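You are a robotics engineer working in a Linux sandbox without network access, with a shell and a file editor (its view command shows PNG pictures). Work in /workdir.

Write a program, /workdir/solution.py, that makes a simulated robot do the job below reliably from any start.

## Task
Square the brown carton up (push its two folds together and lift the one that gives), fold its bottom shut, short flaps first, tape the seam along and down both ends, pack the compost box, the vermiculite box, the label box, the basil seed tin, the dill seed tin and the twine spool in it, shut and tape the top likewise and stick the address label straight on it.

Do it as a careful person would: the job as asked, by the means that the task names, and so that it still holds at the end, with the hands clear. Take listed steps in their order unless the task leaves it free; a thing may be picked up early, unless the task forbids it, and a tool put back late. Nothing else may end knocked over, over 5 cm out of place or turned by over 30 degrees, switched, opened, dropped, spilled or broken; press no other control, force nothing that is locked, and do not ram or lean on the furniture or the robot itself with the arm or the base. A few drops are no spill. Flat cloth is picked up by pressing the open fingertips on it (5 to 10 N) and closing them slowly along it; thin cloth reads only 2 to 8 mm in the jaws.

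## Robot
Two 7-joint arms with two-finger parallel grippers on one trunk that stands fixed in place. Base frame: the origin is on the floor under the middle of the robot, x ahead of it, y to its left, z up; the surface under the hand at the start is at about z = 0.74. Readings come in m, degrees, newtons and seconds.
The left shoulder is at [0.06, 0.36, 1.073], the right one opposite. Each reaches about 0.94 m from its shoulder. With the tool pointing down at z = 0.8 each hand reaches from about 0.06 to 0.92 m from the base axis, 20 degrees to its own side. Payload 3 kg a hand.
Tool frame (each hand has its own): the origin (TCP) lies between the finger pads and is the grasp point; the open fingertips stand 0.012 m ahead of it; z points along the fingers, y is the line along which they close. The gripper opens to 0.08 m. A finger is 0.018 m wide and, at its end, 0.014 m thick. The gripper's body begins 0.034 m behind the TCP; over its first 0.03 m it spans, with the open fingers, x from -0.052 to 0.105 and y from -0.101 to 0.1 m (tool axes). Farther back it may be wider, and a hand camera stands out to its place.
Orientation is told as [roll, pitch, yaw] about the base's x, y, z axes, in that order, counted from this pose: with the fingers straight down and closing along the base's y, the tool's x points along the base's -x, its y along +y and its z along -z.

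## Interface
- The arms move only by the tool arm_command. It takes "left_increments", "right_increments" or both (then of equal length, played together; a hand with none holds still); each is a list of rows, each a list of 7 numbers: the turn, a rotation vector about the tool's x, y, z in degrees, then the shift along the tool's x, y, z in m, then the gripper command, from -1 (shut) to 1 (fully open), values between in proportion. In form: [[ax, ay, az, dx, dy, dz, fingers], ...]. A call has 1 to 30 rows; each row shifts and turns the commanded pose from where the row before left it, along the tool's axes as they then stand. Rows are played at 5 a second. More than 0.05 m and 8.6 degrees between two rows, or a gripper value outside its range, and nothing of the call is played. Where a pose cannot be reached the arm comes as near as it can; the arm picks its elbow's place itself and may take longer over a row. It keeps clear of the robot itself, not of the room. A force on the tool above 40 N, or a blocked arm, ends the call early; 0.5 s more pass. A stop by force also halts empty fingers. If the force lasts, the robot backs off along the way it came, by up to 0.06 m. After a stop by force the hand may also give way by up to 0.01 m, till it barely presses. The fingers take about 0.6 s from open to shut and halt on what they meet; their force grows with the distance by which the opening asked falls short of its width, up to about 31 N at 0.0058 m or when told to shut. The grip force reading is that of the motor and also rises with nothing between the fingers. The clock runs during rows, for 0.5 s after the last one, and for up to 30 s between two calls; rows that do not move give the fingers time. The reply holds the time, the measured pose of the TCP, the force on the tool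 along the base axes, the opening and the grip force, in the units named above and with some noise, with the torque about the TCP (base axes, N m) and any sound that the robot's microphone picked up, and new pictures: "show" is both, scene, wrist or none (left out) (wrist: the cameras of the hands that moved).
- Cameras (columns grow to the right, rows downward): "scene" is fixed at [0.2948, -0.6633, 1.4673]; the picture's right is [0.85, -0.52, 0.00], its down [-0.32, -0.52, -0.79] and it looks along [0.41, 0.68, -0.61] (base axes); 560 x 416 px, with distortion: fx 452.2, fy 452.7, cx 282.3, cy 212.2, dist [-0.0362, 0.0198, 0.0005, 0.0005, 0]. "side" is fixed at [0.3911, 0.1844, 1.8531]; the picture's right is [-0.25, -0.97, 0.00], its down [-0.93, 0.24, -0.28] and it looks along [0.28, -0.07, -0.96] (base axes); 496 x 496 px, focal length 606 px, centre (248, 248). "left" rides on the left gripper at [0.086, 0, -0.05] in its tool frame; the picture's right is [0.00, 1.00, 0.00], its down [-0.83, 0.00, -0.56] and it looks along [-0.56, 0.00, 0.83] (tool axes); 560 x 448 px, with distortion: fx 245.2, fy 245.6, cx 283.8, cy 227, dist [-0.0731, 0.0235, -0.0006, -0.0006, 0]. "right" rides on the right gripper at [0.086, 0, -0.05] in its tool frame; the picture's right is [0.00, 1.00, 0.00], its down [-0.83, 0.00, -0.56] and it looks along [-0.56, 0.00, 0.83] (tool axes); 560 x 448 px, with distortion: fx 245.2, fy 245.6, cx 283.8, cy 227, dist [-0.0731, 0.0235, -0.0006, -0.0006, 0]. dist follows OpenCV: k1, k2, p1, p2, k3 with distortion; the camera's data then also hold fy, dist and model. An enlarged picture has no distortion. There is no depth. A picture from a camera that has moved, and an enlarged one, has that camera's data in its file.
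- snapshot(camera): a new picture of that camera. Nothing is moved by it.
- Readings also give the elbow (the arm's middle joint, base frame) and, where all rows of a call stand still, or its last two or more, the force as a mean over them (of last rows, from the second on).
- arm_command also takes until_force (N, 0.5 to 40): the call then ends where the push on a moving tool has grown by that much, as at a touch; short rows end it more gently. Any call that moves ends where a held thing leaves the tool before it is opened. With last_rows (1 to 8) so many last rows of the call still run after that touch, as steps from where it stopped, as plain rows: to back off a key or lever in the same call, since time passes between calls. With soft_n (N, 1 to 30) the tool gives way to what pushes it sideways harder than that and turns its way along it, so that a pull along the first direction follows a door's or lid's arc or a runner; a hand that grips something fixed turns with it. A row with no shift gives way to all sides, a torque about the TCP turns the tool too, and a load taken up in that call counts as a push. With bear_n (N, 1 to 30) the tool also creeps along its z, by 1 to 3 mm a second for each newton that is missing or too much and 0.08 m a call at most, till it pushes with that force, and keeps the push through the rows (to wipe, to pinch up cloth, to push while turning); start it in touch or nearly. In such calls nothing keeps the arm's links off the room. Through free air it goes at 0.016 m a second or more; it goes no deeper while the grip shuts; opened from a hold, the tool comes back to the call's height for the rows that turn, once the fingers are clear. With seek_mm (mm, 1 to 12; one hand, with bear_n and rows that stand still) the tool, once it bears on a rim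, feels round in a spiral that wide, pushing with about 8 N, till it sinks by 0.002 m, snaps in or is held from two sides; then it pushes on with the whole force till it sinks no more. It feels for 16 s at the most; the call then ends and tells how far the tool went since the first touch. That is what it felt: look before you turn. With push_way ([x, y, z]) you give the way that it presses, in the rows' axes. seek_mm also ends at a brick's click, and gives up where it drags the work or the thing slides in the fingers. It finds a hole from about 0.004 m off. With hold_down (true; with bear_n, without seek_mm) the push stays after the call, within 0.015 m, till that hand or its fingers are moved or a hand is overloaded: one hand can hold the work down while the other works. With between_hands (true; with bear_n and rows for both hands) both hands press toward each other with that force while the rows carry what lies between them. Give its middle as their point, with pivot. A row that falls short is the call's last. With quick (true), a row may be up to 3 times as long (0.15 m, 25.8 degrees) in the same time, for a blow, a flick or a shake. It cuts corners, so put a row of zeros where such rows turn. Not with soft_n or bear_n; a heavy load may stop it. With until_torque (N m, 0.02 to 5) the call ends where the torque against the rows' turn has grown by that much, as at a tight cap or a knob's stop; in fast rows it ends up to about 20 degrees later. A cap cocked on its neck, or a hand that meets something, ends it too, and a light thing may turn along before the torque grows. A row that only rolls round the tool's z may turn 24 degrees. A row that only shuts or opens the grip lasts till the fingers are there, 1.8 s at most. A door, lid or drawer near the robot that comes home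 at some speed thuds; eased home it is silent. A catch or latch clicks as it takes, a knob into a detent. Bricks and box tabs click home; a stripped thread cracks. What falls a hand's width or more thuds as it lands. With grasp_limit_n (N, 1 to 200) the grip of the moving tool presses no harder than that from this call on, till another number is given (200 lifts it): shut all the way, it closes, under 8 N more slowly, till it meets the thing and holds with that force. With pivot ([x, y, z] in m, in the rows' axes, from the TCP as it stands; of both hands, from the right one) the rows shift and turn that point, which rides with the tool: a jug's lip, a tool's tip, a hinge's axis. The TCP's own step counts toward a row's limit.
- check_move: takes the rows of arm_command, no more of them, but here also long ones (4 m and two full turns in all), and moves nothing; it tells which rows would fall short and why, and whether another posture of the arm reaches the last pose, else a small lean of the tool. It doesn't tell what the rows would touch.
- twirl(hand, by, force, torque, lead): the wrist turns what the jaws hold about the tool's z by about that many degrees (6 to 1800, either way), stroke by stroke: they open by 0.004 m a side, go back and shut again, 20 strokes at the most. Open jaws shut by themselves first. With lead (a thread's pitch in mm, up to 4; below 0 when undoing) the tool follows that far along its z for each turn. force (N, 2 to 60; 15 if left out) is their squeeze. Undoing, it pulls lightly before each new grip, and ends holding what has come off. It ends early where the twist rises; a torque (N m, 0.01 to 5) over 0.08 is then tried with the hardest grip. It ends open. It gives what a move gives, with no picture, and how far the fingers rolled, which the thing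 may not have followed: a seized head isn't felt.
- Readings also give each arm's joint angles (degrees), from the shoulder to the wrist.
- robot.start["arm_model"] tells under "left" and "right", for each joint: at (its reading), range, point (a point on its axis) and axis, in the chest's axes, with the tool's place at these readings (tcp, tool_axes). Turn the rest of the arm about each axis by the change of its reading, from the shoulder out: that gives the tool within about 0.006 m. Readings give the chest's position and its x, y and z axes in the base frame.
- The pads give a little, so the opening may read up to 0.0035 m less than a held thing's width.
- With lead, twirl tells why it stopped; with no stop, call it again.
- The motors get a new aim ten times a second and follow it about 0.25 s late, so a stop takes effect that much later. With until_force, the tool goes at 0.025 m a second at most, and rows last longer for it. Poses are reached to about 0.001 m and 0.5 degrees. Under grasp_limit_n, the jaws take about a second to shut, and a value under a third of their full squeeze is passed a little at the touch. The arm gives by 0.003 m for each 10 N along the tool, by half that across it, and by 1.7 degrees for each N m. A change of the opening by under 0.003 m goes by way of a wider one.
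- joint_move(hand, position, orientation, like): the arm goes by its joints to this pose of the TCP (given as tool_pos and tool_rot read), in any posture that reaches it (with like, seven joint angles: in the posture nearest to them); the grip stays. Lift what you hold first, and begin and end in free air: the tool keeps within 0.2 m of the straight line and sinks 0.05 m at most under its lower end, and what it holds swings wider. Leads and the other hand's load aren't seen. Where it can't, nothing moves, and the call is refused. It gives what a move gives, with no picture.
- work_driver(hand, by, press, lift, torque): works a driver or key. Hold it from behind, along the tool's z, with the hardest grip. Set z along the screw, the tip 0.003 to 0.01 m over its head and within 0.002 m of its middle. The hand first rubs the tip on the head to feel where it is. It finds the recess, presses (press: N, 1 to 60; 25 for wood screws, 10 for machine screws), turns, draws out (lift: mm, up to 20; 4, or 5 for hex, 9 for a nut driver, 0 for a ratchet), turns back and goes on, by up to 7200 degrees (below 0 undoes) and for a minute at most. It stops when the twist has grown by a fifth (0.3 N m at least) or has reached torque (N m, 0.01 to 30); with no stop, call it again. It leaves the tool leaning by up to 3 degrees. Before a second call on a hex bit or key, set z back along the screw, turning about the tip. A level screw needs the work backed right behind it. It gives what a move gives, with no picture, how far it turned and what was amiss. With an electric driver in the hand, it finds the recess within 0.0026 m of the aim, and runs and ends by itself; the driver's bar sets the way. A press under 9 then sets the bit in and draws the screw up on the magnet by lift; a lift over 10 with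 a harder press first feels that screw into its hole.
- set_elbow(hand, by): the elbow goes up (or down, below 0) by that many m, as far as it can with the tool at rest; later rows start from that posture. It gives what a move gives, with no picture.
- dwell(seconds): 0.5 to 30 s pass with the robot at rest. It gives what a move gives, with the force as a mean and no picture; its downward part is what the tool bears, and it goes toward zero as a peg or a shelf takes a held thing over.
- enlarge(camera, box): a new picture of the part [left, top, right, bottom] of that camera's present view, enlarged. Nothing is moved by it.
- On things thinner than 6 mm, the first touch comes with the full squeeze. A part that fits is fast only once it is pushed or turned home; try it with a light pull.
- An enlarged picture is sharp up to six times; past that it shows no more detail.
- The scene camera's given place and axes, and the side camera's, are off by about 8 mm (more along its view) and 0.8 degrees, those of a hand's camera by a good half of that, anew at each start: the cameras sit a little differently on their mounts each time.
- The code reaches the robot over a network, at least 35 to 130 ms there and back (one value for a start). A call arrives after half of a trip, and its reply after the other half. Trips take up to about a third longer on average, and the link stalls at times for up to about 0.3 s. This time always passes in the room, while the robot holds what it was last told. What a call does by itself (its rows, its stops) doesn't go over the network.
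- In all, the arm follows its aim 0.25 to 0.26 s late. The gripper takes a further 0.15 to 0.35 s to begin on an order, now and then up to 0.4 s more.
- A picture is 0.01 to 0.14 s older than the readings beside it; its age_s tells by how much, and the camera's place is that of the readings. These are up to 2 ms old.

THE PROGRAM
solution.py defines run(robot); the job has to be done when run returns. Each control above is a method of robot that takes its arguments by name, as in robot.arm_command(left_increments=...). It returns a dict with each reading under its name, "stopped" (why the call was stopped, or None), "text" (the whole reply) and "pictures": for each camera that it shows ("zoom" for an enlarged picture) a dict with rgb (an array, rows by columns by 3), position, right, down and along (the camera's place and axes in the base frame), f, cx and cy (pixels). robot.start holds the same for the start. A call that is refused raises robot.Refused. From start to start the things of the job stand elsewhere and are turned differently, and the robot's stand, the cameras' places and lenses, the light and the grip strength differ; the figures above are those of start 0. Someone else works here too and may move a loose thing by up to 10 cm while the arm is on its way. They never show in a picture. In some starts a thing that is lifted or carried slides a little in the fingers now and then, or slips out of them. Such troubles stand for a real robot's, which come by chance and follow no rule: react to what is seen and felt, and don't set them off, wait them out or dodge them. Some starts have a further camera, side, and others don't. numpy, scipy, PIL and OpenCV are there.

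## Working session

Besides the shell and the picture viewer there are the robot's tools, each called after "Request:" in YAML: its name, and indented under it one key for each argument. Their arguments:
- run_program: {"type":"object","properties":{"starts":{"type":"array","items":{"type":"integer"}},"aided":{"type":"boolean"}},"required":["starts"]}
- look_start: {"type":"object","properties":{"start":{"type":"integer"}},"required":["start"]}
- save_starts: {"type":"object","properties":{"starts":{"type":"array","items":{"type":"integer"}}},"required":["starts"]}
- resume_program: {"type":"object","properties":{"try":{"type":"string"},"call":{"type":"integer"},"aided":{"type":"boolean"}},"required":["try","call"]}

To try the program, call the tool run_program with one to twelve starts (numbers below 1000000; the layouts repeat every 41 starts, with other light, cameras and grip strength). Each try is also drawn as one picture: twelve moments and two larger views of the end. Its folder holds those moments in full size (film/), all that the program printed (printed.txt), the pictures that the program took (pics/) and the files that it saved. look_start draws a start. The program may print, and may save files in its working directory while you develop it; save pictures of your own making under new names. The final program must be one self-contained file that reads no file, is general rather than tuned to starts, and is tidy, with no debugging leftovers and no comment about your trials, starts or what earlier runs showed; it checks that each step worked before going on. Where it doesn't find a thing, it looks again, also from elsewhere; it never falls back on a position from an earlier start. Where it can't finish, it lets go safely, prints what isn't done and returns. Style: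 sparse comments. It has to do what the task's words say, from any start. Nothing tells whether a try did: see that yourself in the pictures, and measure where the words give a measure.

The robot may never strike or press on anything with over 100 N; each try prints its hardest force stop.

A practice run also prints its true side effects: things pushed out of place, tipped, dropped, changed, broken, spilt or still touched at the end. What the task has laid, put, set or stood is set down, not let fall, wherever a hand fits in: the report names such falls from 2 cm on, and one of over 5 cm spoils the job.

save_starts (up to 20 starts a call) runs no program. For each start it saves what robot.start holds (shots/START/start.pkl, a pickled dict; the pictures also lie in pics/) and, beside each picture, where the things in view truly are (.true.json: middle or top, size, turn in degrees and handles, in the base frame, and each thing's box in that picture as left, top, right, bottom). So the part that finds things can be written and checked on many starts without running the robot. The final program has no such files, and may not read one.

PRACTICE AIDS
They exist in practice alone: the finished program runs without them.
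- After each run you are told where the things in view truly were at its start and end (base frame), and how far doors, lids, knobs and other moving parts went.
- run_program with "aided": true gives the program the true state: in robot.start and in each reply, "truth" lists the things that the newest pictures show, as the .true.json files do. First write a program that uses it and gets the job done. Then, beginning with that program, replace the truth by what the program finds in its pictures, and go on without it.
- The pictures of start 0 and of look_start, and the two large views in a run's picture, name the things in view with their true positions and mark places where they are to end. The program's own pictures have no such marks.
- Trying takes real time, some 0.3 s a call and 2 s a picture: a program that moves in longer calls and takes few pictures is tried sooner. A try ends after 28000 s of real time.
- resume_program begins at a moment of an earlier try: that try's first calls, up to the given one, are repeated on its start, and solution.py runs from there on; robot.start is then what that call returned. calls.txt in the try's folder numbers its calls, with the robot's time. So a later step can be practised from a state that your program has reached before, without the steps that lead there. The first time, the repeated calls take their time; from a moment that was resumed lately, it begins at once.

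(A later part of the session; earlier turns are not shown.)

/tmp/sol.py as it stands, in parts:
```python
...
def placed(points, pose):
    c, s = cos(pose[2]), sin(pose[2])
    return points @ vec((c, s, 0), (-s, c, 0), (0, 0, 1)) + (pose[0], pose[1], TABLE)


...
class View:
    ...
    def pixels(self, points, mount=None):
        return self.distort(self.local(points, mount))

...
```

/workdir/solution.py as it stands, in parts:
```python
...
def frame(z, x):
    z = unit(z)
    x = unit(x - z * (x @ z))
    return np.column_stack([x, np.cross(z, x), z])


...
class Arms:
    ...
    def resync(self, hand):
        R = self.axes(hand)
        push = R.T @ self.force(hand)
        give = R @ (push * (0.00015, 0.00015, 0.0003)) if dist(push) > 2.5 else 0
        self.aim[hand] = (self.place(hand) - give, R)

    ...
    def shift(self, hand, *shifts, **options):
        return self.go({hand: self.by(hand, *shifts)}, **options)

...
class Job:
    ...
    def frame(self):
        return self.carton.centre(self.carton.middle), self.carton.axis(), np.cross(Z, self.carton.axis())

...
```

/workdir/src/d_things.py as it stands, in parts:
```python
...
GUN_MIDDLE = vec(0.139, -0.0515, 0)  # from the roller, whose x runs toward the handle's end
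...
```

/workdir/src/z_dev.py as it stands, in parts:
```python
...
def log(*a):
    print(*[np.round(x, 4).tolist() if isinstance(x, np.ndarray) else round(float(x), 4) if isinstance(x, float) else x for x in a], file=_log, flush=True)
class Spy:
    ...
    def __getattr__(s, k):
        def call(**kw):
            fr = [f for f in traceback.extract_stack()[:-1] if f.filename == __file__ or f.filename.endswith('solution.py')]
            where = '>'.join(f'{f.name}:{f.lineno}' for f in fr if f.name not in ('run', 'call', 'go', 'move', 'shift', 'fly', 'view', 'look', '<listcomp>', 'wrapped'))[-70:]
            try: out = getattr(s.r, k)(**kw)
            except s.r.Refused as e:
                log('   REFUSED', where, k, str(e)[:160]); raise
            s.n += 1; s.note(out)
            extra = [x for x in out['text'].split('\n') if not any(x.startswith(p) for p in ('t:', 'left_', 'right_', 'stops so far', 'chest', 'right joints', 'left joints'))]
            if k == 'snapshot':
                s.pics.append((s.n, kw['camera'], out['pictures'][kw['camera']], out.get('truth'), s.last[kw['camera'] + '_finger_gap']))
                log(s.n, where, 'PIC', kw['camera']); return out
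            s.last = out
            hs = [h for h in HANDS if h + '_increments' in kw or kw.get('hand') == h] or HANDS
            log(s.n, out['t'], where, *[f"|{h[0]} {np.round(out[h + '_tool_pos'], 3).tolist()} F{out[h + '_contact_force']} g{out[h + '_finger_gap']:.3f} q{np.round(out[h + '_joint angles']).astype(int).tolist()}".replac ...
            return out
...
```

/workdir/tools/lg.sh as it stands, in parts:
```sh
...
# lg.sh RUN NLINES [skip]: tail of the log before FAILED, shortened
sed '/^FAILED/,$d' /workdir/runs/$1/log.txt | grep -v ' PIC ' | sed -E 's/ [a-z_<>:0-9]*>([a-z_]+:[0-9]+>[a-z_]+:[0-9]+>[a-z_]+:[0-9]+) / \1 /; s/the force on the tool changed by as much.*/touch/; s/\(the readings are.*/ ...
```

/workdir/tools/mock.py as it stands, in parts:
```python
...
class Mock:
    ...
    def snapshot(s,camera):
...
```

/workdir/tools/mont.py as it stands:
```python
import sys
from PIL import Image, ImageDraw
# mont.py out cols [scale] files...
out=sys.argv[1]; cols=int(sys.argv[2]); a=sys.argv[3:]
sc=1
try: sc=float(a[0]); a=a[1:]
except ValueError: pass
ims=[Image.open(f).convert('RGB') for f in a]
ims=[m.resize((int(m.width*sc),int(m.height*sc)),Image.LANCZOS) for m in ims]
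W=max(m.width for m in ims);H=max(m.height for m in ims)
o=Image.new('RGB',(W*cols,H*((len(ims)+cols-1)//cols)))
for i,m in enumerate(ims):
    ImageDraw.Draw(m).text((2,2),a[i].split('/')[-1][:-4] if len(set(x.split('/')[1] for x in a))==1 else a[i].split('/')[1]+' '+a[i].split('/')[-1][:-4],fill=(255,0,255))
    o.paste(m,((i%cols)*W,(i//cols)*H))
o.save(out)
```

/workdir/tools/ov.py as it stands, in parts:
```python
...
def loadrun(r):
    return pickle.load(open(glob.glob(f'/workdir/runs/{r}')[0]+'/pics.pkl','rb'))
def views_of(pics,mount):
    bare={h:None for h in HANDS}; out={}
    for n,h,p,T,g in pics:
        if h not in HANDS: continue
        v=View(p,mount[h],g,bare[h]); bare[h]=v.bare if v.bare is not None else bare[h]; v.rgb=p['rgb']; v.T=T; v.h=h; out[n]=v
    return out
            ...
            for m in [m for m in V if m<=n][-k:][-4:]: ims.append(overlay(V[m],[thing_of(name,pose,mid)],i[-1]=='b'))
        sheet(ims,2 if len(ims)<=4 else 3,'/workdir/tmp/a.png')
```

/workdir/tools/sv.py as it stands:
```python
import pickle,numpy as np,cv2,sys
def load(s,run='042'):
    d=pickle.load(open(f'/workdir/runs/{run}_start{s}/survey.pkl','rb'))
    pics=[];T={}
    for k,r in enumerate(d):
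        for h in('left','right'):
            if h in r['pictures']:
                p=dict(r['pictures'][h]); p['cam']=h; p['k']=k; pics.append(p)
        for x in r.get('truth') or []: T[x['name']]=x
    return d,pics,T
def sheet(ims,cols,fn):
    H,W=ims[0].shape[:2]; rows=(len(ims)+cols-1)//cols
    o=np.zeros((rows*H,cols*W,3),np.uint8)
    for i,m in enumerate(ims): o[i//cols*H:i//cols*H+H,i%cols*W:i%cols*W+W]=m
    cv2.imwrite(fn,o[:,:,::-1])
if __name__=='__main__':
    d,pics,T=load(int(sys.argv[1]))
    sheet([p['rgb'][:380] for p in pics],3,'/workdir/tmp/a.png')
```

```bash
cd /workdir; sed -n '/===== 5/,/===== 6/p' runs/045_start0/log.txt | grep -v ' PIC ' | sed -E 's/ [a-z_<>:0-9]*>(tape:[0-9]+)[a-z_<>:0-9]* / \1 /; s/the force on the tool changed by as much.*/touch/; s/\(the readings are.*//; s/right hand out of reach, approached as far as the arm can//' | sed -n '14,14p;19,22p;28,30p;42,70p' | cut -c1-200; grep -n "heard" runs/045_start7/log.txt | cut -c1-200; grep -n "tape gun" runs/045_start7/log.txt | cut -c1-200; ls runs/045_start7 runs/045_start7/film; ls runs/045_start7/pics | wc -l
```

```text
117 227.6 tape:1466 |r [0.573,-0.198,1.036] F[-0.1,0.6,-4.4] g0.022 q[-73,34,80,154,-25,-32,-8] 
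      ! ['heard: rip']
120 235.1 tape:1472 |r [0.564,-0.183,1.097] F[0.2,-0.5,-1.0] g0.022 q[-88,32,100,155,-20,-25,-5]
121 236.5 tape:1474 |r [0.564,-0.183,1.096] F[0.3,-0.2,1.0] g0.022 q[-88,32,100,155,-20,-25,-5] 
      ! ['heard: rip']
126 251.1 tape:1487 |r [0.516,-0.111,1.101] F[1.2,0.0,8.2] g0.022 q[-93,20,118,159,-6,-33,-2] 
      ! [': row 5 (row 5: joint 6 at its end (1 is at the shoulder); short by 0.003 m and 0.0 degrees)', 'heard: rip']
127 251.9 tape:1487 |r [0.516,-0.112,1.101] F[1.3,0.0,8.4] g0.022 q[-91,21,117,159,-3,-32,-6] 
133 256.9 tape:1488 |r [0.516,-0.112,1.101] F[1.0,-0.4,7.6] g0.022 q[-91,21,117,159,-3,-32,-6] 
      ! [': row 1 (row 1: joint 6 at its end (1 is at the shoulder); short by 0.004 m and 1.0 degrees)']
134 262.1 tape:1488 |r [0.47,-0.043,1.124] F[0.3,-0.4,-4.5] g0.022 q[-114,13,164,155,37,-33,-33] 
      ! [': row 23 (row 23: joint 3, 6 at its end (1 is at the shoulder); short by 0.005 m and 1.0 degrees)', 'heard: rip']
135 263.4 tape:1488 |r [0.464,-0.037,1.128] F[-0.6,0.1,-4.2] g0.022 q[-112,13,165,154,43,-33,-39] 
      ! [': row 3 (row 3: joint 3, 6 at its end (1 is at the shoulder); short by 0.004 m and 1.0 degrees)']
136 264.4 tape:1488 |r [0.462,-0.035,1.128] F[-0.8,0.5,-4.0] g0.022 q[-111,13,165,153,46,-33,-42] 
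      ! [': row 2 (row 2: joint 3, 6 at its end (1 is at the shoulder); short by 0.004 m and 1.0 degrees)']
137 265.2 tape:1492 |r [0.461,-0.034,1.128] F[-0.3,-0.1,-4.8] g0.022 q[-110,13,165,153,46,-33,-42] 
      ! [': row 1 (row 1: joint 3, 6 at its end (1 is at the shoulder); short by 0.005 m and 1.0 degrees)']
138 266.2 tape:1492 |r [0.457,-0.03,1.128] F[0.4,-0.1,-4.2] g0.022 q[-109,13,165,153,49,-32,-45] 
      ! [': row 2 (row 2: joint 3, 6 at its end (1 is at the shoulder); short by 0.007 m and 1.0 degrees)']
139 267.1 tape:1492 |r [0.458,-0.03,1.128] F[-0.5,-0.4,-4.4] g0.022 q[-109,13,165,152,51,-32,-46] 
      ! [': row 1 (row 1: joint 3, 6 at its end (1 is at the shoulder); short by 0.005 m and 1.0 degrees)']
140 268.1 tape:1492 |r [0.454,-0.026,1.129] F[0.2,1.1,-4.0] g0.022 q[-108,13,165,152,53,-32,-49] 
      ! [': row 2 (row 2: joint 3, 6 at its end (1 is at the shoulder); short by 0.007 m and 1.0 degrees)']
141 269.1 tape:1492 |r [0.45,-0.024,1.127] F[0.6,0.6,-3.7] g0.022 q[-107,12,165,152,54,-33,-50] 
      ! [': row 2 (row 2: joint 3, 6 at its end (1 is at the shoulder); short by 0.008 m and 1.0 degrees)']
142 270.2 tape:1492 |r [0.447,-0.02,1.128] F[0.2,-0.4,-3.8] g0.022 q[-106,13,165,150,58,-32,-54] 
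      ! [': row 2 (row 2: joint 3, 6 at its end (1 is at the shoulder); short by 0.007 m and 1.0 degrees)']
143 271.2 tape:1492 |r [0.444,-0.018,1.125] F[-0.1,-0.1,-4.3] g0.022 q[-105,12,165,151,58,-33,-54] 
      ! [': row 2 (row 2: joint 3, 6 at its end (1 is at the shoulder); short by 0.008 m and 1.0 degrees)']
144 272.2 tape:1492 |r [0.44,-0.014,1.126] F[0.5,-0.3,-4.0] g0.022 q[-104,12,165,150,61,-33,-56] 
      ! [': row 2 (row 2: joint 3, 6 at its end (1 is at the shoulder); short by 0.007 m and 1.0 degrees)']
145 273.1 tape:1495 |r [0.439,-0.011,1.124] F[-1.0,-0.2,-3.9] g0.022 q[-104,11,165,149,62,-33,-58] 
      ! [': row 1 (row 1: joint 3, 6 at its end (1 is at the shoulder); short by 0.006 m and 1.0 degrees)']
146 274.3 tape:1496 |l [0.517,0.004,0.957] F[0.4,0.1,-0.5] g0.080 q[-36,72,85,106,-38,76,-86]
147 275.5 tape:1498 |l [0.568,0.036,1.076] F[0.4,-0.3,0.0] g0.080 q[-34,67,92,90,-32,91,-89]
148 278.7 tape:1499 |l [0.401,0.399,1.08] F[-0.5,-1.0,-0.2] g0.080 q[-117,70,127,148,-48,90,-52]
19:    find tape gun True [0.5931, -0.4303, 95.8659] [0.96, 0.84] err(mm,deg) [0.1, 0.7] -0.1 tilt 0 age 6 
34:      tape gun [0.593, -0.431, 95.874] err(mm,deg) [0.1, -0.2] -0.1 tilt 0 age 9  
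61:    follow tape gun True [0.5923, -0.4318, 95.7965] [0.99, 0.96] err(mm,deg) [-0.7, -0.8] -0.2 tilt 0 age 0 
73:    follow tape gun True [0.5976, -0.4576, 98.7811] [0.99, 0.96] err(mm,deg) [-0.4, -0.6] -0.2 tilt 0 age 0 
191:    follow tape gun True [0.5976, -0.4577, 98.7668] [0.99, 0.96] err(mm,deg) [-0.4, -0.7] -0.2 tilt 0 age 0 
250:    follow tape gun True [0.5867, -0.4694, 99.891] [0.99, 0.95] err(mm,deg) [-0.3, -1.4] -0.1 tilt 0 age 0 
runs/045_start7:
calls.txt
film
film.png
layout.pkl
log.txt
pics
pics.pkl
printed.txt
solution.py
state0.pkl
state1.pkl
state2.pkl
state3.pkl
state4.pkl
state5.pkl

runs/045_start7/film:
00_0s.png
01_22s.png
02_51s.png
03_73s.png
04_93s.png
05_112s.png
06_143s.png
07_170s.png
08_209s.png
09_250s.png
10_312s.png
11_360s.png
80
```

```bash
cd /workdir; for r in 045_start0 045_start7; do sed -n '/===== 5/,/===== 6/p' runs/$r/log.txt | grep -E 'tape:14(54|6.|7[0-5]|8[78])' | grep -v REFUSED | sed -E 's/ [a-z_<>:0-9]*>(tape:[0-9]+)[a-z_<>:0-9]* / \1 /; s/F\[[-0-9.,]*\]//' | head -22; echo; done; grep -n "def steer" -A28 lib0.py | head -60
```

```text
111 215.3 tape:1454 |r [0.613,-0.413,1.004]  g0.022 q[-106,-48,96,115,25,66,-92]
112 217.3 tape:1461 |r [0.612,-0.375,1.037]  g0.022 q[-106,-11,103,120,8,57,-68]
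113 219.2 tape:1461 |r [0.612,-0.329,1.079]  g0.022 q[-100,29,104,130,-17,42,-35]
114 221.0 tape:1461 |r [0.611,-0.282,1.12]  g0.022 q[-95,56,101,138,-52,22,2]
115 222.5 tape:1461 |r [0.61,-0.254,1.146]  g0.022 q[-92,48,95,139,-70,-3,30]
116 225.0 tape:1465 |r [0.582,-0.209,1.037]  g0.022 q[-71,30,74,151,-36,-33,3]
117 227.6 tape:1466 |r [0.573,-0.198,1.036]  g0.022 q[-73,34,80,154,-25,-32,-8] 
118 229.4 tape:1470 |r [0.572,-0.194,1.036]  g0.022 q[-72,34,81,154,-20,-33,-13] 
119 232.3 tape:1471 |r [0.571,-0.194,1.079]  g0.022 q[-84,33,94,154,-21,-26,-8] 
120 235.1 tape:1472 |r [0.564,-0.183,1.097]  g0.022 q[-88,32,100,155,-20,-25,-5]
121 236.5 tape:1474 |r [0.564,-0.183,1.096]  g0.022 q[-88,32,100,155,-20,-25,-5] 
122 240.8 tape:1475 |r [0.531,-0.133,1.096]  g0.022 q[-87,25,108,158,-13,-31,-1] 
126 251.1 tape:1487 |r [0.516,-0.111,1.101]  g0.022 q[-93,20,118,159,-6,-33,-2] 
127 251.9 tape:1487 |r [0.516,-0.112,1.101]  g0.022 q[-91,21,117,159,-3,-32,-6] 
128 252.8 tape:1487 |r [0.516,-0.112,1.101]  g0.022 q[-91,21,117,159,-3,-32,-6] 
129 253.6 tape:1487 |r [0.516,-0.112,1.101]  g0.022 q[-91,21,117,159,-3,-32,-6] 
130 254.4 tape:1487 |r [0.516,-0.112,1.101]  g0.022 q[-91,21,117,159,-3,-32,-6] 
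131 255.2 tape:1487 |r [0.516,-0.112,1.101]  g0.022 q[-91,21,117,159,-3,-32,-6] 
132 256.1 tape:1487 |r [0.516,-0.112,1.101]  g0.022 q[-91,21,117,159,-3,-32,-6] 
133 256.9 tape:1488 |r [0.516,-0.112,1.101]  g0.022 q[-91,21,117,159,-3,-32,-6] 
134 262.1 tape:1488 |r [0.47,-0.043,1.124]  g0.022 q[-114,13,164,155,37,-33,-33] 
135 263.4 tape:1488 |r [0.464,-0.037,1.128]  g0.022 q[-112,13,165,154,43,-33,-39] 

140 262.4 tape:1454 |r [0.575,-0.421,1.004]  g0.022 q[-88,-21,85,134,-5,43,-97]
141 265.3 tape:1461 |r [0.575,-0.353,1.061]  g0.022 q[-102,39,107,133,-37,53,-45]
142 267.0 tape:1461 |r [0.577,-0.293,1.11]  g0.022 q[-99,64,105,141,-55,34,-8]
143 268.6 tape:1461 |r [0.577,-0.259,1.139]  g0.022 q[-96,68,101,143,-81,18,28]
144 269.7 tape:1461 |r [0.578,-0.251,1.146]  g0.022 q[-95,63,99,142,-90,10,42]
145 272.1 tape:1465 |r [0.549,-0.208,1.036]  g0.022 q[-88,77,88,145,-131,19,68]
146 274.7 tape:1466 |r [0.539,-0.193,1.036]  g0.022 q[-87,79,89,146,-133,22,70] 
147 276.5 tape:1470 |r [0.536,-0.189,1.035]  g0.022 q[-87,80,89,147,-135,24,70]
148 279.4 tape:1471 |r [0.536,-0.189,1.08]  g0.022 q[-88,76,95,147,-125,23,68]
149 282.4 tape:1472 |r [0.53,-0.18,1.096]  g0.022 q[-88,75,98,148,-122,24,69]
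150 283.8 tape:1474 |r [0.529,-0.179,1.094]  g0.022 q[-88,76,98,148,-123,24,69]
151 287.7 tape:1475 |r [0.497,-0.13,1.094]  g0.022 q[-83,78,100,151,-128,32,78]
155 298.0 tape:1487 |r [0.47,-0.091,1.103]  g0.022 q[-78,73,107,154,-129,41,81]
156 301.4 tape:1487 |r [0.437,-0.04,1.112]  g0.022 q[-71,66,114,154,-126,52,83]
157 305.0 tape:1487 |r [0.399,0.015,1.113]  g0.022 q[-60,56,118,152,-122,62,84]
158 308.5 tape:1487 |r [0.361,0.072,1.106]  g0.022 q[-47,43,118,147,-116,70,83]
159 312.1 tape:1487 |r [0.325,0.128,1.092]  g0.022 q[-31,27,110,139,-109,74,82]
160 319.4 tape:1488 |r [0.279,0.194,1.023]  g0.022 q[23,27,67,128,-109,91,69]
161 323.4 tape:1488 |r [0.28,0.192,0.97]  g0.022 q[29,34,60,128,-114,95,72]

271:def steer(b,h,way,then=(),wrist=None):
272-    P=[b.cmd[h]]*5+dense([b.cmd[h]]+way); n=len(P)
273-    F=dense([way[-1]]+list(then)) if then else []
274-    Q,m=route(h,P+F,b.last[h+'_joint angles'],[0.3]*n+[3]*len(F),wrist)
275-    at=V(*b.last[h+'_joint angles'])
276-    for k in range(n):
277-        if k==n-1 or np.abs(Q[k+1]-at).max()>40:
278-            b.last=b.r.joint_move(hand=h,position=P[k][0].tolist(),orientation=euler(P[k][1]),like=Q[k].tolist()); at=Q[k]
279-    b.cmd[h]=way[-1][:2]; print('   steer',h,np.round(b.last[h+'_joint angles']).astype(int).tolist(),'margin',round(m[:n].min()),round(m[n-1:].min()),b.last['t'])
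280-def low(p,R): return p-R@V(0.009,0,0.012),R
281-def carry(b,O,Rc,ang,O2,yaw=0,off=V(0,0,0),tilt=None,g=0.02,sq=0.0035,floor=None):
282-    u=Rc[:,0]; E={h:Rc.T@rot(u,-ang*tilt[h][0])@Z for h in HANDS}
283-    sg={h:np.sign(o@u) for h,o in ends(u).items()}
284-    def pose(h,O,Rc,d,up=0):
285-        out=sg[h]*X; e=E[h]; a=tilt[h][1]
286-        R=Rc@framex(-e*sin(a)-out*cos(a),out)
287-        return (*at(O+Rc@(off+out*(HL+d))+up*Z,R),gap(g))
288-    way={h:[] for h in HANDS}
289-    n=16
290-    for k in range(n+1):
291-        t=k/n; Rk=rot(Z,yaw*t)@rot(u,ang*t)@Rc
292-        low=abs(Rk[2,1])*(HH+FL if Rk[2,1]<0 or floor is None else floor)+abs(Rk[2,2])*HW
293-        Ok=O+(O2-O)*t; Ok[2]=0.74+low+0.015
294-        for h in HANDS: way[h].append(pose(h,Ok,Rk,-sq))
295-    for h in HANDS: steer(b,h,[pose(h,O,Rc,0.04,0.1)],[pose(h,O,Rc,0.03)]+way[h])
296-    b.go(**{h:[pose(h,O,Rc,0.03,0.02),pose(h,O,Rc,0.02)] for h in HANDS}); b.say('near')
297-    b.go(**{h:[pose(h,O,Rc,-sq)] for h in HANDS},step=0.006,hold=2); b.say('held')
298-    for k in (0,6,12):
299-        b.go(**{h:way[h][k:k+6] for h in HANDS},step=0.02)
```

```bash
cd /workdir; cat tmp/exp_tape2.py; grep -n "joint_move\|heard" runs/031*/log.txt | cut -c1-200 | head; ls runs/031* runs/039* | head -30
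```

```text
def run(robot):
    b=Bot(robot); h='right'; gam=25
    O=V(0.461,-0.001,0.866); u=V(cos(-55),sin(-55),0); s=-u; n=np.cross(s,Z)
    G=lambda p,t: gunpose(p,s,90-t,-1,gam)
    top=O+0.0545*Z; E1=top-0.1085*s; E2=top+0.1085*s; t2=60
    def roller():
        R=b.ori(h); g1=-(R[:,0]*cos(gam)+R[:,2]*sin(gam)); nn=R[:,2]*cos(gam)-R[:,0]*sin(gam); g2=np.cross(nn,g1)
        r=b.pos(h)-0.18*g1-0.034*g2
        return np.round([(r-E2)@s,(r-E2)@n,(r-E2)[2],math.degrees(math.atan2(g1@s,g1[2]))],4).tolist()
    def rep(tag): print(tag,b.last['t'],'roller',roller(),'Fs,n,z',np.round([b.force(h)@s,b.force(h)@n,b.force(h)[2]+3.9],1),'Tn',round(V(*b.last[h+'_ft_torque'])@n,2),np.round(b.last[h+'_joint angles']).astype(int).tolist())
    rep('start')
    w=b.cmd[h][1].T@-Z
    b.go(right=[(None,None)],hold=10,bear_n=6,push_way=w.tolist()); rep('bear')
    b.go(left=[(b.cmd['left'][0]+0.02*Z,None)],step=0.005); tr(b,'side'); rep('let go')
    R=lean(n,35); H=top+0.066*n+0.0*s
    b.go(left=[(b.cmd['left'][0]+0.06*Z+0.05*s,None),(low(H+0.06*Z+0.08*n+0.15*s,R)[0],lean(unit(n+s),35)),low(H+0.05*Z+0.04*n,R),low(H+0.01*Z,R)]); ft(b,'left','over')
    b.go(left=[low(H-0.01*Z,R)],until_force=3,step=0.003); ft(b,'left','touch')
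    b.go(left=[(b.cmd['left'][0]-0.001*Z,None)],hold=8,bear_n=16,push_way=(R.T@-Z).tolist()); ft(b,'left','press'); tr(b,'side')
    for dd,t in ((0.09,-8),(0.12,2),(0.15,14),(0.18,26),(0.21,38)):
        z=roller()[2]; w=b.cmd[h][1].T@-Z
        b.go(right=[G(E1+dd*s+z*Z,t)],step=0.006,turn=2,hold=3,bear_n=6,push_way=w.tolist()); rep(f'top{dd}')
    tr(b,'side')
    for ds,dz,t in ((0.002,0.011,45),(0.008,0.008,52),(0.0115,0.001,60),(0.0105,-0.008,65),(0.008,-0.012,65),(0.007,-0.03,65),(0.007,-0.05,65)):
        b.go(right=[G(E2+ds*s+dz*Z,t)],step=0.006,turn=2,hold=2); rep(f'E2 {ds} {dz}'); print('    L',b.force('left'))
    tr(b,'side')
9:   ! ['heard: rip, rip']
11:   ! ['heard: rip']
13:   ! ['heard: rip, rip']
15:   ! ['heard: rip']
17:   ! ['heard: rip, rip']
28:   ! ['heard: rip']
31:   ! ['heard: rip']
34:   ! ['heard: rip']
runs/031_start0:
calls.txt
film
film.png
log.txt
pics
printed.txt
solution.py

runs/039_start0:
calls.txt
film
film.png
log.txt
pics
printed.txt
solution.py
```

```bash
cd /workdir; cat > tmp/t1.py <<'E'
import sys; sys.path.insert(0,'tools')
from ov import *
ims=[]
for run in ('045_start0','045_start7'):
    pics,fits,mount=loadrun(run); V=views_of(pics,mount)
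    for n,k,name,ok,pose,mid in fits:
        if name=='tape gun' and k==1:
            v=V[max(m for m in V if m<=n)]
            p=v.pixels(placed(np.array([[0.0,-0.02,0.03]])-GUN_MIDDLE,pose))[0].astype(int)
            x0,y0=max(0,p[0]-50),max(0,p[1]-50)
            im=cv2.resize(v.rgb[y0:y0+100,x0:x0+100],(400,400),interpolation=cv2.INTER_CUBIC); cv2.putText(im,f'{run} {n}',(5,20),0,.6,(255,0,0),2); ims.append(im)
sheet(ims,3,'tmp/a.png')
E
python3 tmp/t1.py
```

```text
(no output)
```

View /workdir/tmp/a.png

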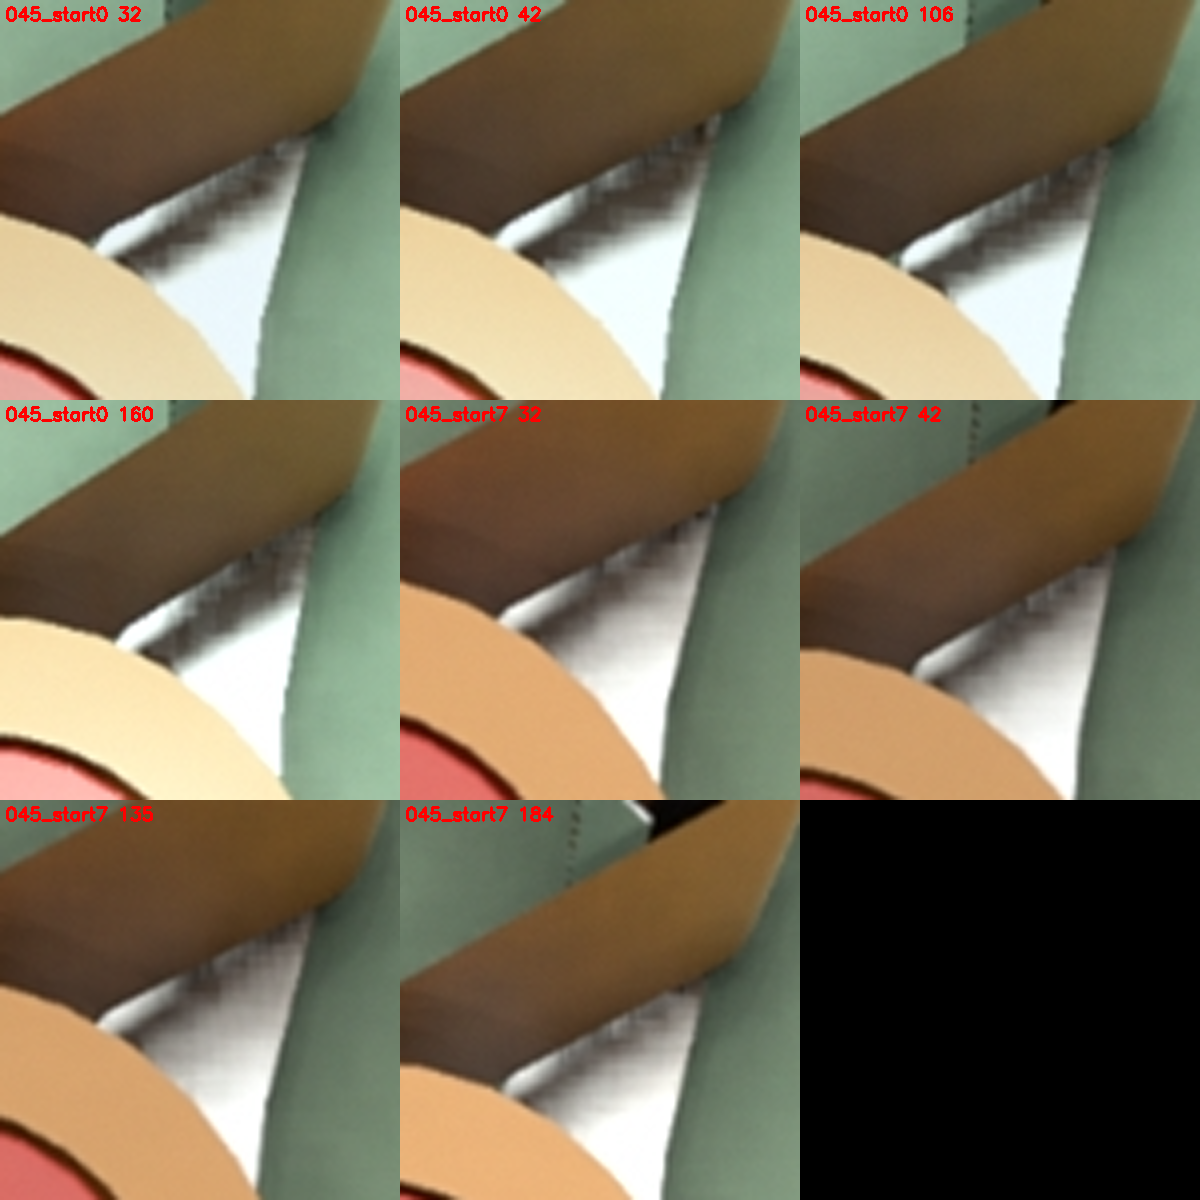

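```bash
cd /workdir; cat > tmp/t1.py <<'E'
import sys; sys.path.insert(0,'tools')
from ov import *
ims=[]
for run,ns in (('045_start0',(106,160)),('045_start7',(135,184))):
    pics,fits,mount=loadrun(run); V=views_of(pics,mount)
    for n in ns:
        im=V[n].rgb.copy(); cv2.putText(im,f'{run} {n}',(5,20),0,.6,(255,0,0),2); ims.append(im)
sheet(ims,2,'tmp/a.png')
E
python3 tmp/t1.py
```

```text
(no output)
```

View /workdir/tmp/a.png

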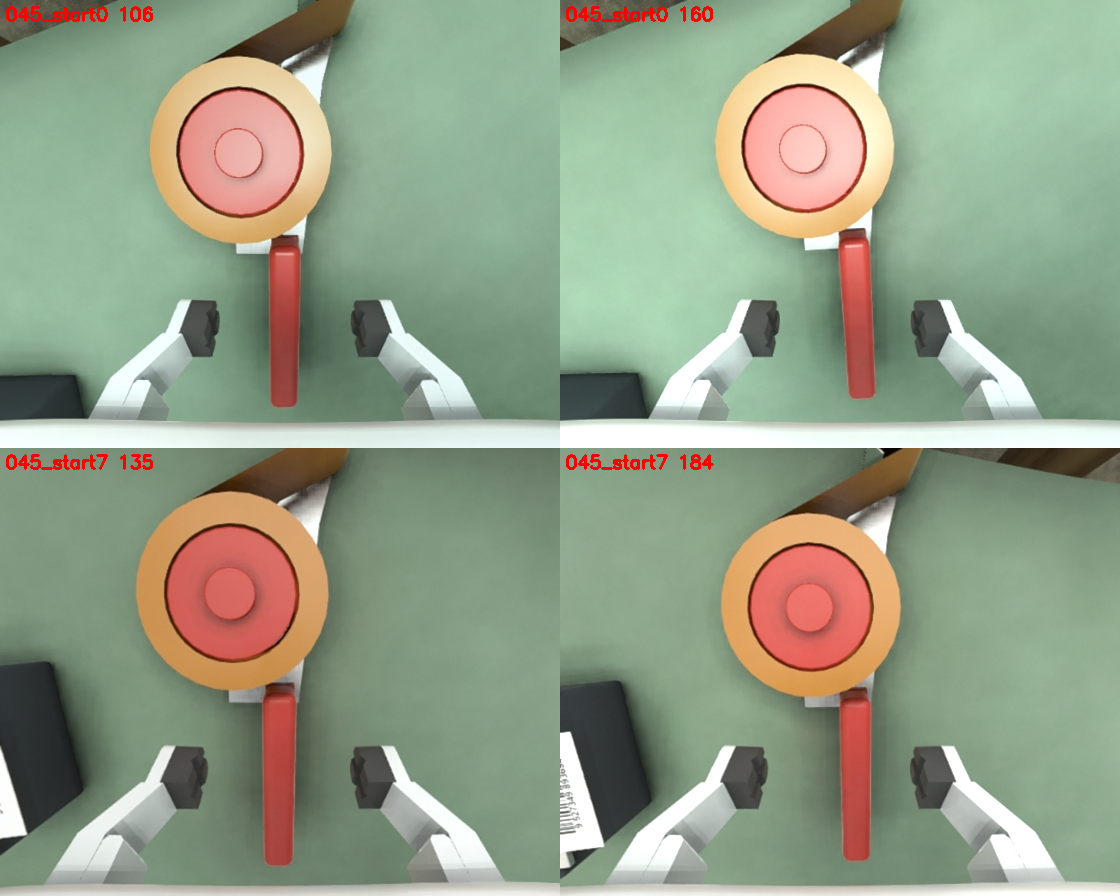

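```bash
cd /workdir
cat > tools/exp.py <<'E'
"""exp.py FILE [RUN STEP]: solution.py = src + dev spy + FILE (defines experiment(job))"""
import sys,glob
src=''.join(open(f).read() for f in sorted(glob.glob('/workdir/src/[a-y]_*.py')))
res=glob.glob(f'/workdir/runs/{sys.argv[2]}')[0]+f'/state{sys.argv[3]}.pkl' if len(sys.argv)>2 else None
src+=open('/workdir/src/z_dev.py').read()+f'LAST=12\nRESUME={res!r}\n'+open(sys.argv[1]).read()+'\nJob.steps=lambda job:[("experiment",lambda:None)]*'+(sys.argv[3] if res else '0')+'+[("experiment",lambda:experiment(job))]\nJob.attempt=lambda job,step:step()\n'
compile(src,'solution.py','exec'); open('/workdir/solution.py','w').write(src)
E
cat > tmp/e1.py <<'E'
def experiment(job):
    arms=job.arms; arms.resync('right'); arms.opening['right']=0
    middle,u,w=job.frame()
    def rep():
        for c in ('right','left','scene'): SPY.snapshot(camera=c)
        for k,v in SPY.T.items():
            if 'gun' in k or 'carton' in k or 'tape' in k: log(k,v)
        log(arms.aim['right'][0],arms.aim['right'][1],middle,u)
    rep()
    for i in range(4):
        arms.shift('right',-0.002*u,hold=3)
        arms.shift('right',0.006*Z,hold=2)
    rep()
E
python3 tools/exp.py tmp/e1.py 045_start7 5; sed -n 145,149p runs/045_start7/calls.txt | cut -c1-150
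```

```text
145 272.1 s arm_command
146 274.7 s arm_command
147 276.5 s arm_command
148 279.4 s arm_command
149 282.4 s arm_command
```

Request:
resume_program:
  try: "045_start7"
  call: 147
  aided: true

```text
start 7: the program ran to its end; ended at 277 s after 5 calls; force stops 0; side effects: kit carton back bottom is still touched; kit carton front bottom is still touched; kit gun is still touched; picture: runs/046_start7/film.png
truly, at the start (base frame, m): brown carton middle [0.611, 0.082, 0.742], turned -98.0 degrees; compost box middle [0.471, 0.304, 0.76], turned 108.0 degrees; brown carton inside top [0.567, 0.088, 0.818], turned -98.0 degrees; vermiculite box middle [0.874, 0.296, 0.758], turned -1.0 degrees; label box middle [0.52, 0.45, 0.75], turned -28.0 degrees; basil seed tin middle [0.743, 0.433, 0.752], turned -117.0 degrees; dill seed tin middle [0.57, 0.265, 0.752], turned 75.0 degrees; twine spool middle [0.606, 0.375, 0.76], turned -169.0 degrees; address label middle [0.774, -0.361, 0.815], turned -75.0 degrees; brown carton back bottom flap middle [0.504, -0.055, 0.751], turned to 0.0 degrees (shut 90.0, open 0.0); brown carton back wall middle [0.592, -0.067, 0.751], turned to 178.0 degrees (shut 90.0, open 0.0); brown carton front bottom flap middle [0.523, 0.094, 0.742], turned to 0.0 degrees (shut 90.0, open 0.0); brown carton back top flap middle [0.68, -0.078, 0.751], turned to 0.0 degrees (shut 90.0, open 0.0); brown carton left bottom flap middle [0.531, 0.123, 0.748], turned to 0.0 degrees (shut 90.0, open 0.0); brown carton left wall middle [0.615, 0.112, 0.748], turned to 2.0 degrees (shut 90.0, open 0.0); brown carton front top flap middle [0.699, 0.07, 0.742], turned to 0.0 degrees (shut 90.0, open 0.0)
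truly, at the end (base frame, m): brown carton middle [0.365, -0.07, 0.866], turned -56.0 degrees; compost box middle [0.471, 0.304, 0.76], turned 108.0 degrees; brown carton inside top [0.428, -0.026, 0.911], turned -56.0 degrees; vermiculite box middle [0.816, 0.311, 0.758], turned -1.0 degrees; label box middle [0.52, 0.45, 0.75], turned -28.0 degrees; basil seed tin middle [0.743, 0.433, 0.752], turned -117.0 degrees; dill seed tin middle [0.57, 0.265, 0.752], turned 75.0 degrees; twine spool middle [0.606, 0.375, 0.76], turned -169.0 degrees; address label middle [0.774, -0.361, 0.815], turned -75.0 degrees; brown carton left bottom flap middle [0.39, 0.029, 0.913], turned to 90.0 degrees (shut 90.0, open 0.0); red tape gun middle [0.548, -0.191, 0.994], turned 99.0 degrees; brown carton left wall middle [0.369, 0.061, 0.866], turned to 88.8 degrees (shut 90.0, open 0.0); brown carton front bottom flap middle [0.396, -0.048, 0.917], turned to 90.3 degrees (shut 90.0, open 0.0); brown carton back bottom flap middle [0.462, -0.007, 0.917], turned to 90.3 degrees (shut 90.0, open 0.0); brown carton back wall middle [0.494, 0.015, 0.866], turned to 91.2 degrees (shut 90.0, open 0.0); brown carton right bottom flap middle [0.468, -0.084, 0.913], turned to 90.0 degrees (shut 90.0, open 0.0)
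truly, parts that move: brown carton back bottom flap turns from 90 (shut) to 0 (open) degrees: 0 at the start, -69.8 to 90.3 on the way, 90.3 at the end; brown carton back wall turns from 90 (shut) to 0 (open) degrees: 178 at the start, 45.8 to 178 on the way, 91.2 at the end; brown carton front bottom flap turns from 90 (shut) to 0 (open) degrees: 0 at the start, -69.5 to 90.3 on the way, 90.3 at the end; brown carton back top flap turns from 90 (shut) to 0 (open) degrees: 0 at the start, -0.5 to 0.9 on the way, 0.9 at the end; brown carton left bottom flap turns from 90 (shut) to 0 (open) degrees: 0 at the start, 0 to 146.1 on the way, 90 at the end; brown carton left wall turns from 90 (shut) to 0 (open) degrees: 2 at the start, 2 to 134.2 on the way, 88.8 at the end; brown carton front top flap turns from 90 (shut) to 0 (open) degrees: 0 at the start, 0 to 1.9 on the way, 1.1 at the end; brown carton left top flap turns from 90 (shut) to 0 (open) degrees: 0 at the start, 0 to 0 on the way, 0 at the end
FAILED experiment KeyError('scene_finger_gap')
```

```bash
cd /workdir; sed -i "s/s.last\[kw\['camera'\] + '_finger_gap'\]/s.last.get(kw['camera'] + '_finger_gap')/" src/z_dev.py; python3 tools/exp.py tmp/e1.py 045_start7 5
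```

```text
(no output)
```

Request:
resume_program:
  try: "045_start7"
  call: 147
  aided: true

```text
start 7: the program ran to its end; ended at 287 s after 14 calls; force stops 0; side effects: kit carton back bottom is still touched; kit carton front bottom is still touched; kit gun is still touched; picture: runs/047_start7/film.png
truly, at the start (base frame, m): brown carton middle [0.611, 0.082, 0.742], turned -98.0 degrees; compost box middle [0.471, 0.304, 0.76], turned 108.0 degrees; brown carton inside top [0.567, 0.088, 0.818], turned -98.0 degrees; vermiculite box middle [0.874, 0.296, 0.758], turned -1.0 degrees; label box middle [0.52, 0.45, 0.75], turned -28.0 degrees; basil seed tin middle [0.743, 0.433, 0.752], turned -117.0 degrees; dill seed tin middle [0.57, 0.265, 0.752], turned 75.0 degrees; twine spool middle [0.606, 0.375, 0.76], turned -169.0 degrees; address label middle [0.774, -0.361, 0.815], turned -75.0 degrees; brown carton back bottom flap middle [0.504, -0.055, 0.751], turned to 0.0 degrees (shut 90.0, open 0.0); brown carton back wall middle [0.592, -0.067, 0.751], turned to 178.0 degrees (shut 90.0, open 0.0); brown carton front bottom flap middle [0.523, 0.094, 0.742], turned to 0.0 degrees (shut 90.0, open 0.0); brown carton back top flap middle [0.68, -0.078, 0.751], turned to 0.0 degrees (shut 90.0, open 0.0); brown carton left bottom flap middle [0.531, 0.123, 0.748], turned to 0.0 degrees (shut 90.0, open 0.0); brown carton left wall middle [0.615, 0.112, 0.748], turned to 2.0 degrees (shut 90.0, open 0.0); brown carton front top flap middle [0.699, 0.07, 0.742], turned to 0.0 degrees (shut 90.0, open 0.0)
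truly, at the end (base frame, m): brown carton middle [0.365, -0.07, 0.866], turned -56.0 degrees; compost box middle [0.471, 0.304, 0.76], turned 108.0 degrees; brown carton inside top [0.428, -0.026, 0.911], turned -56.0 degrees; vermiculite box middle [0.816, 0.311, 0.758], turned -1.0 degrees; label box middle [0.52, 0.45, 0.75], turned -28.0 degrees; basil seed tin middle [0.743, 0.433, 0.752], turned -117.0 degrees; dill seed tin middle [0.57, 0.265, 0.752], turned 75.0 degrees; twine spool middle [0.606, 0.375, 0.76], turned -169.0 degrees; address label middle [0.774, -0.361, 0.815], turned -75.0 degrees; brown carton left bottom flap middle [0.39, 0.029, 0.913], turned to 90.0 degrees (shut 90.0, open 0.0); red tape gun middle [0.545, -0.187, 1.018], turned 98.0 degrees; brown carton left wall middle [0.369, 0.061, 0.866], turned to 88.8 degrees (shut 90.0, open 0.0); brown carton front bottom flap middle [0.396, -0.048, 0.917], turned to 90.3 degrees (shut 90.0, open 0.0); brown carton back bottom flap middle [0.462, -0.007, 0.917], turned to 90.3 degrees (shut 90.0, open 0.0); brown carton back wall middle [0.493, 0.015, 0.867], turned to 91.2 degrees (shut 90.0, open 0.0); brown carton right bottom flap middle [0.468, -0.084, 0.913], turned to 90.0 degrees (shut 90.0, open 0.0)
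truly, parts that move: brown carton back bottom flap turns from 90 (shut) to 0 (open) degrees: 0 at the start, 0 to 90.3 on the way, 90.3 at the end; brown carton back wall turns from 90 (shut) to 0 (open) degrees: 178 at the start, 91.2 to 178 on the way, 91.2 at the end; brown carton front bottom flap turns from 90 (shut) to 0 (open) degrees: 0 at the start, 0 to 90.3 on the way, 90.3 at the end; brown carton back top flap turns from 90 (shut) to 0 (open) degrees: 0 at the start, 0 to 0 on the way, 0 at the end; brown carton left bottom flap turns from 90 (shut) to 0 (open) degrees: 0 at the start, 0 to 90 on the way, 90 at the end; brown carton left wall turns from 90 (shut) to 0 (open) degrees: 2 at the start, 2 to 88.8 on the way, 88.8 at the end; brown carton front top flap turns from 90 (shut) to 0 (open) degrees: 0 at the start, 0 to 0 on the way, 0 at the end; brown carton right bottom flap turns from 90 (shut) to 0 (open) degrees: 90 at the start, 90 to 90 on the way, 90 at the end
```

```bash
cd /workdir; r=$(ls -d runs/047*); grep -v "flap\|wall" $r/log.txt | cut -c1-330; ls $r/pics; python3 tools/mont.py tmp/a.png 3 0.8 $(ls $r/pics/*.png | tail -6)
```

```text
===== 5 experiment call 133
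134 <lambda>:1724><lambda>:1723>experiment:1717>rep:1713 PIC right
135 <lambda>:1724><lambda>:1723>experiment:1717>rep:1713 PIC left
136 <lambda>:1724><lambda>:1723>experiment:1717>rep:1713 PIC scene
brown carton {'name': 'brown carton', 'centre': [0.365, -0.07, 0.866], 'size': [0.21, 0.101, 0.004], 'yaw': -56.0, 'tilt': 90, 'foot_top_z': [0.816, 0.917], 'n': 136}
brown carton inside {'name': 'brown carton inside', 'top': [0.428, -0.026, 0.911], 'size': [0.198, 0.138], 'yaw': -56.0, 'n': 136}
red tape gun {'name': 'red tape gun', 'centre': [0.548, -0.191, 0.994], 'size': [0.307, 0.125, 0.058], 'yaw': 99.0, 'tilt': 96, 'foot_top_z': [0.829, 1.16], 'handles': [[0.543, -0.2, 1.089]], 'n': 136}
[0.5359, -0.1877, 1.0351] [[-0.4685, -0.5364, 0.702], [-0.0484, 0.809, 0.5858], [-0.8821, 0.2405, -0.405]] [0.4283, -0.0271, 0.866] [0.5568, -0.8307, 0.0]
137 278.0 <lambda>:1724><lambda>:1723>experiment:1719 |r [0.535,-0.187,1.035] F[2.5,-3.7,-4.2] g0.022 q[-87,80,89,147,-135,24,71]
138 279.2 <lambda>:1724><lambda>:1723>experiment:1720 |r [0.535,-0.187,1.041] F[2.1,-3.0,-3.9] g0.022 q[-87,79,90,147,-134,24,71]
139 280.5 <lambda>:1724><lambda>:1723>experiment:1719 |r [0.534,-0.186,1.041] F[2.7,-3.2,-4.4] g0.023 q[-87,80,90,147,-134,25,71]
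140 281.7 <lambda>:1724><lambda>:1723>experiment:1720 |r [0.534,-0.185,1.047] F[2.8,-3.5,-4.6] g0.023 q[-87,79,91,147,-133,25,71]
141 283.0 <lambda>:1724><lambda>:1723>experiment:1719 |r [0.534,-0.184,1.047] F[2.7,-3.2,-2.5] g0.023 q[-87,79,91,148,-133,25,71]
142 284.2 <lambda>:1724><lambda>:1723>experiment:1720 |r [0.533,-0.184,1.053] F[2.4,-2.9,-4.2] g0.023 q[-87,79,92,148,-132,25,71]
143 285.6 <lambda>:1724><lambda>:1723>experiment:1719 |r [0.533,-0.183,1.053] F[1.1,-4.0,-4.6] g0.023 q[-87,79,92,148,-132,25,71]
144 286.7 <lambda>:1724><lambda>:1723>experiment:1720 |r [0.532,-0.183,1.059] F[2.6,-2.6,-3.8] g0.023 q[-87,78,93,148,-131,25,70]
145 <lambda>:1724><lambda>:1723>experiment:1721>rep:1713 PIC right
146 <lambda>:1724><lambda>:1723>experiment:1721>rep:1713 PIC left
147 <lambda>:1724><lambda>:1723>experiment:1721>rep:1713 PIC scene
brown carton {'name': 'brown carton', 'centre': [0.365, -0.07, 0.866], 'size': [0.21, 0.101, 0.004], 'yaw': -56.0, 'tilt': 90, 'foot_top_z': [0.816, 0.917], 'n': 147}
brown carton inside {'name': 'brown carton inside', 'top': [0.428, -0.026, 0.911], 'size': [0.198, 0.138], 'yaw': -56.0, 'n': 147}
red tape gun {'name': 'red tape gun', 'centre': [0.545, -0.187, 1.018], 'size': [0.307, 0.125, 0.058], 'yaw': 98.0, 'tilt': 95, 'foot_top_z': [0.854, 1.183], 'handles': [[0.538, -0.192, 1.113]], 'n': 147}
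[0.5314, -0.1811, 1.0591] [[-0.4685, -0.5364, 0.702], [-0.0484, 0.809, 0.5858], [-0.8821, 0.2405, -0.405]] [0.4283, -0.0271, 0.866] [0.5568, -0.8307, 0.0]
      cpu 0.1
180_right.json
180_right.png
181_left.json
181_left.png
182_scene.json
182_scene.png
191_right.json
191_right.png
192_left.json
192_left.png
193_scene.json
193_scene.png
```

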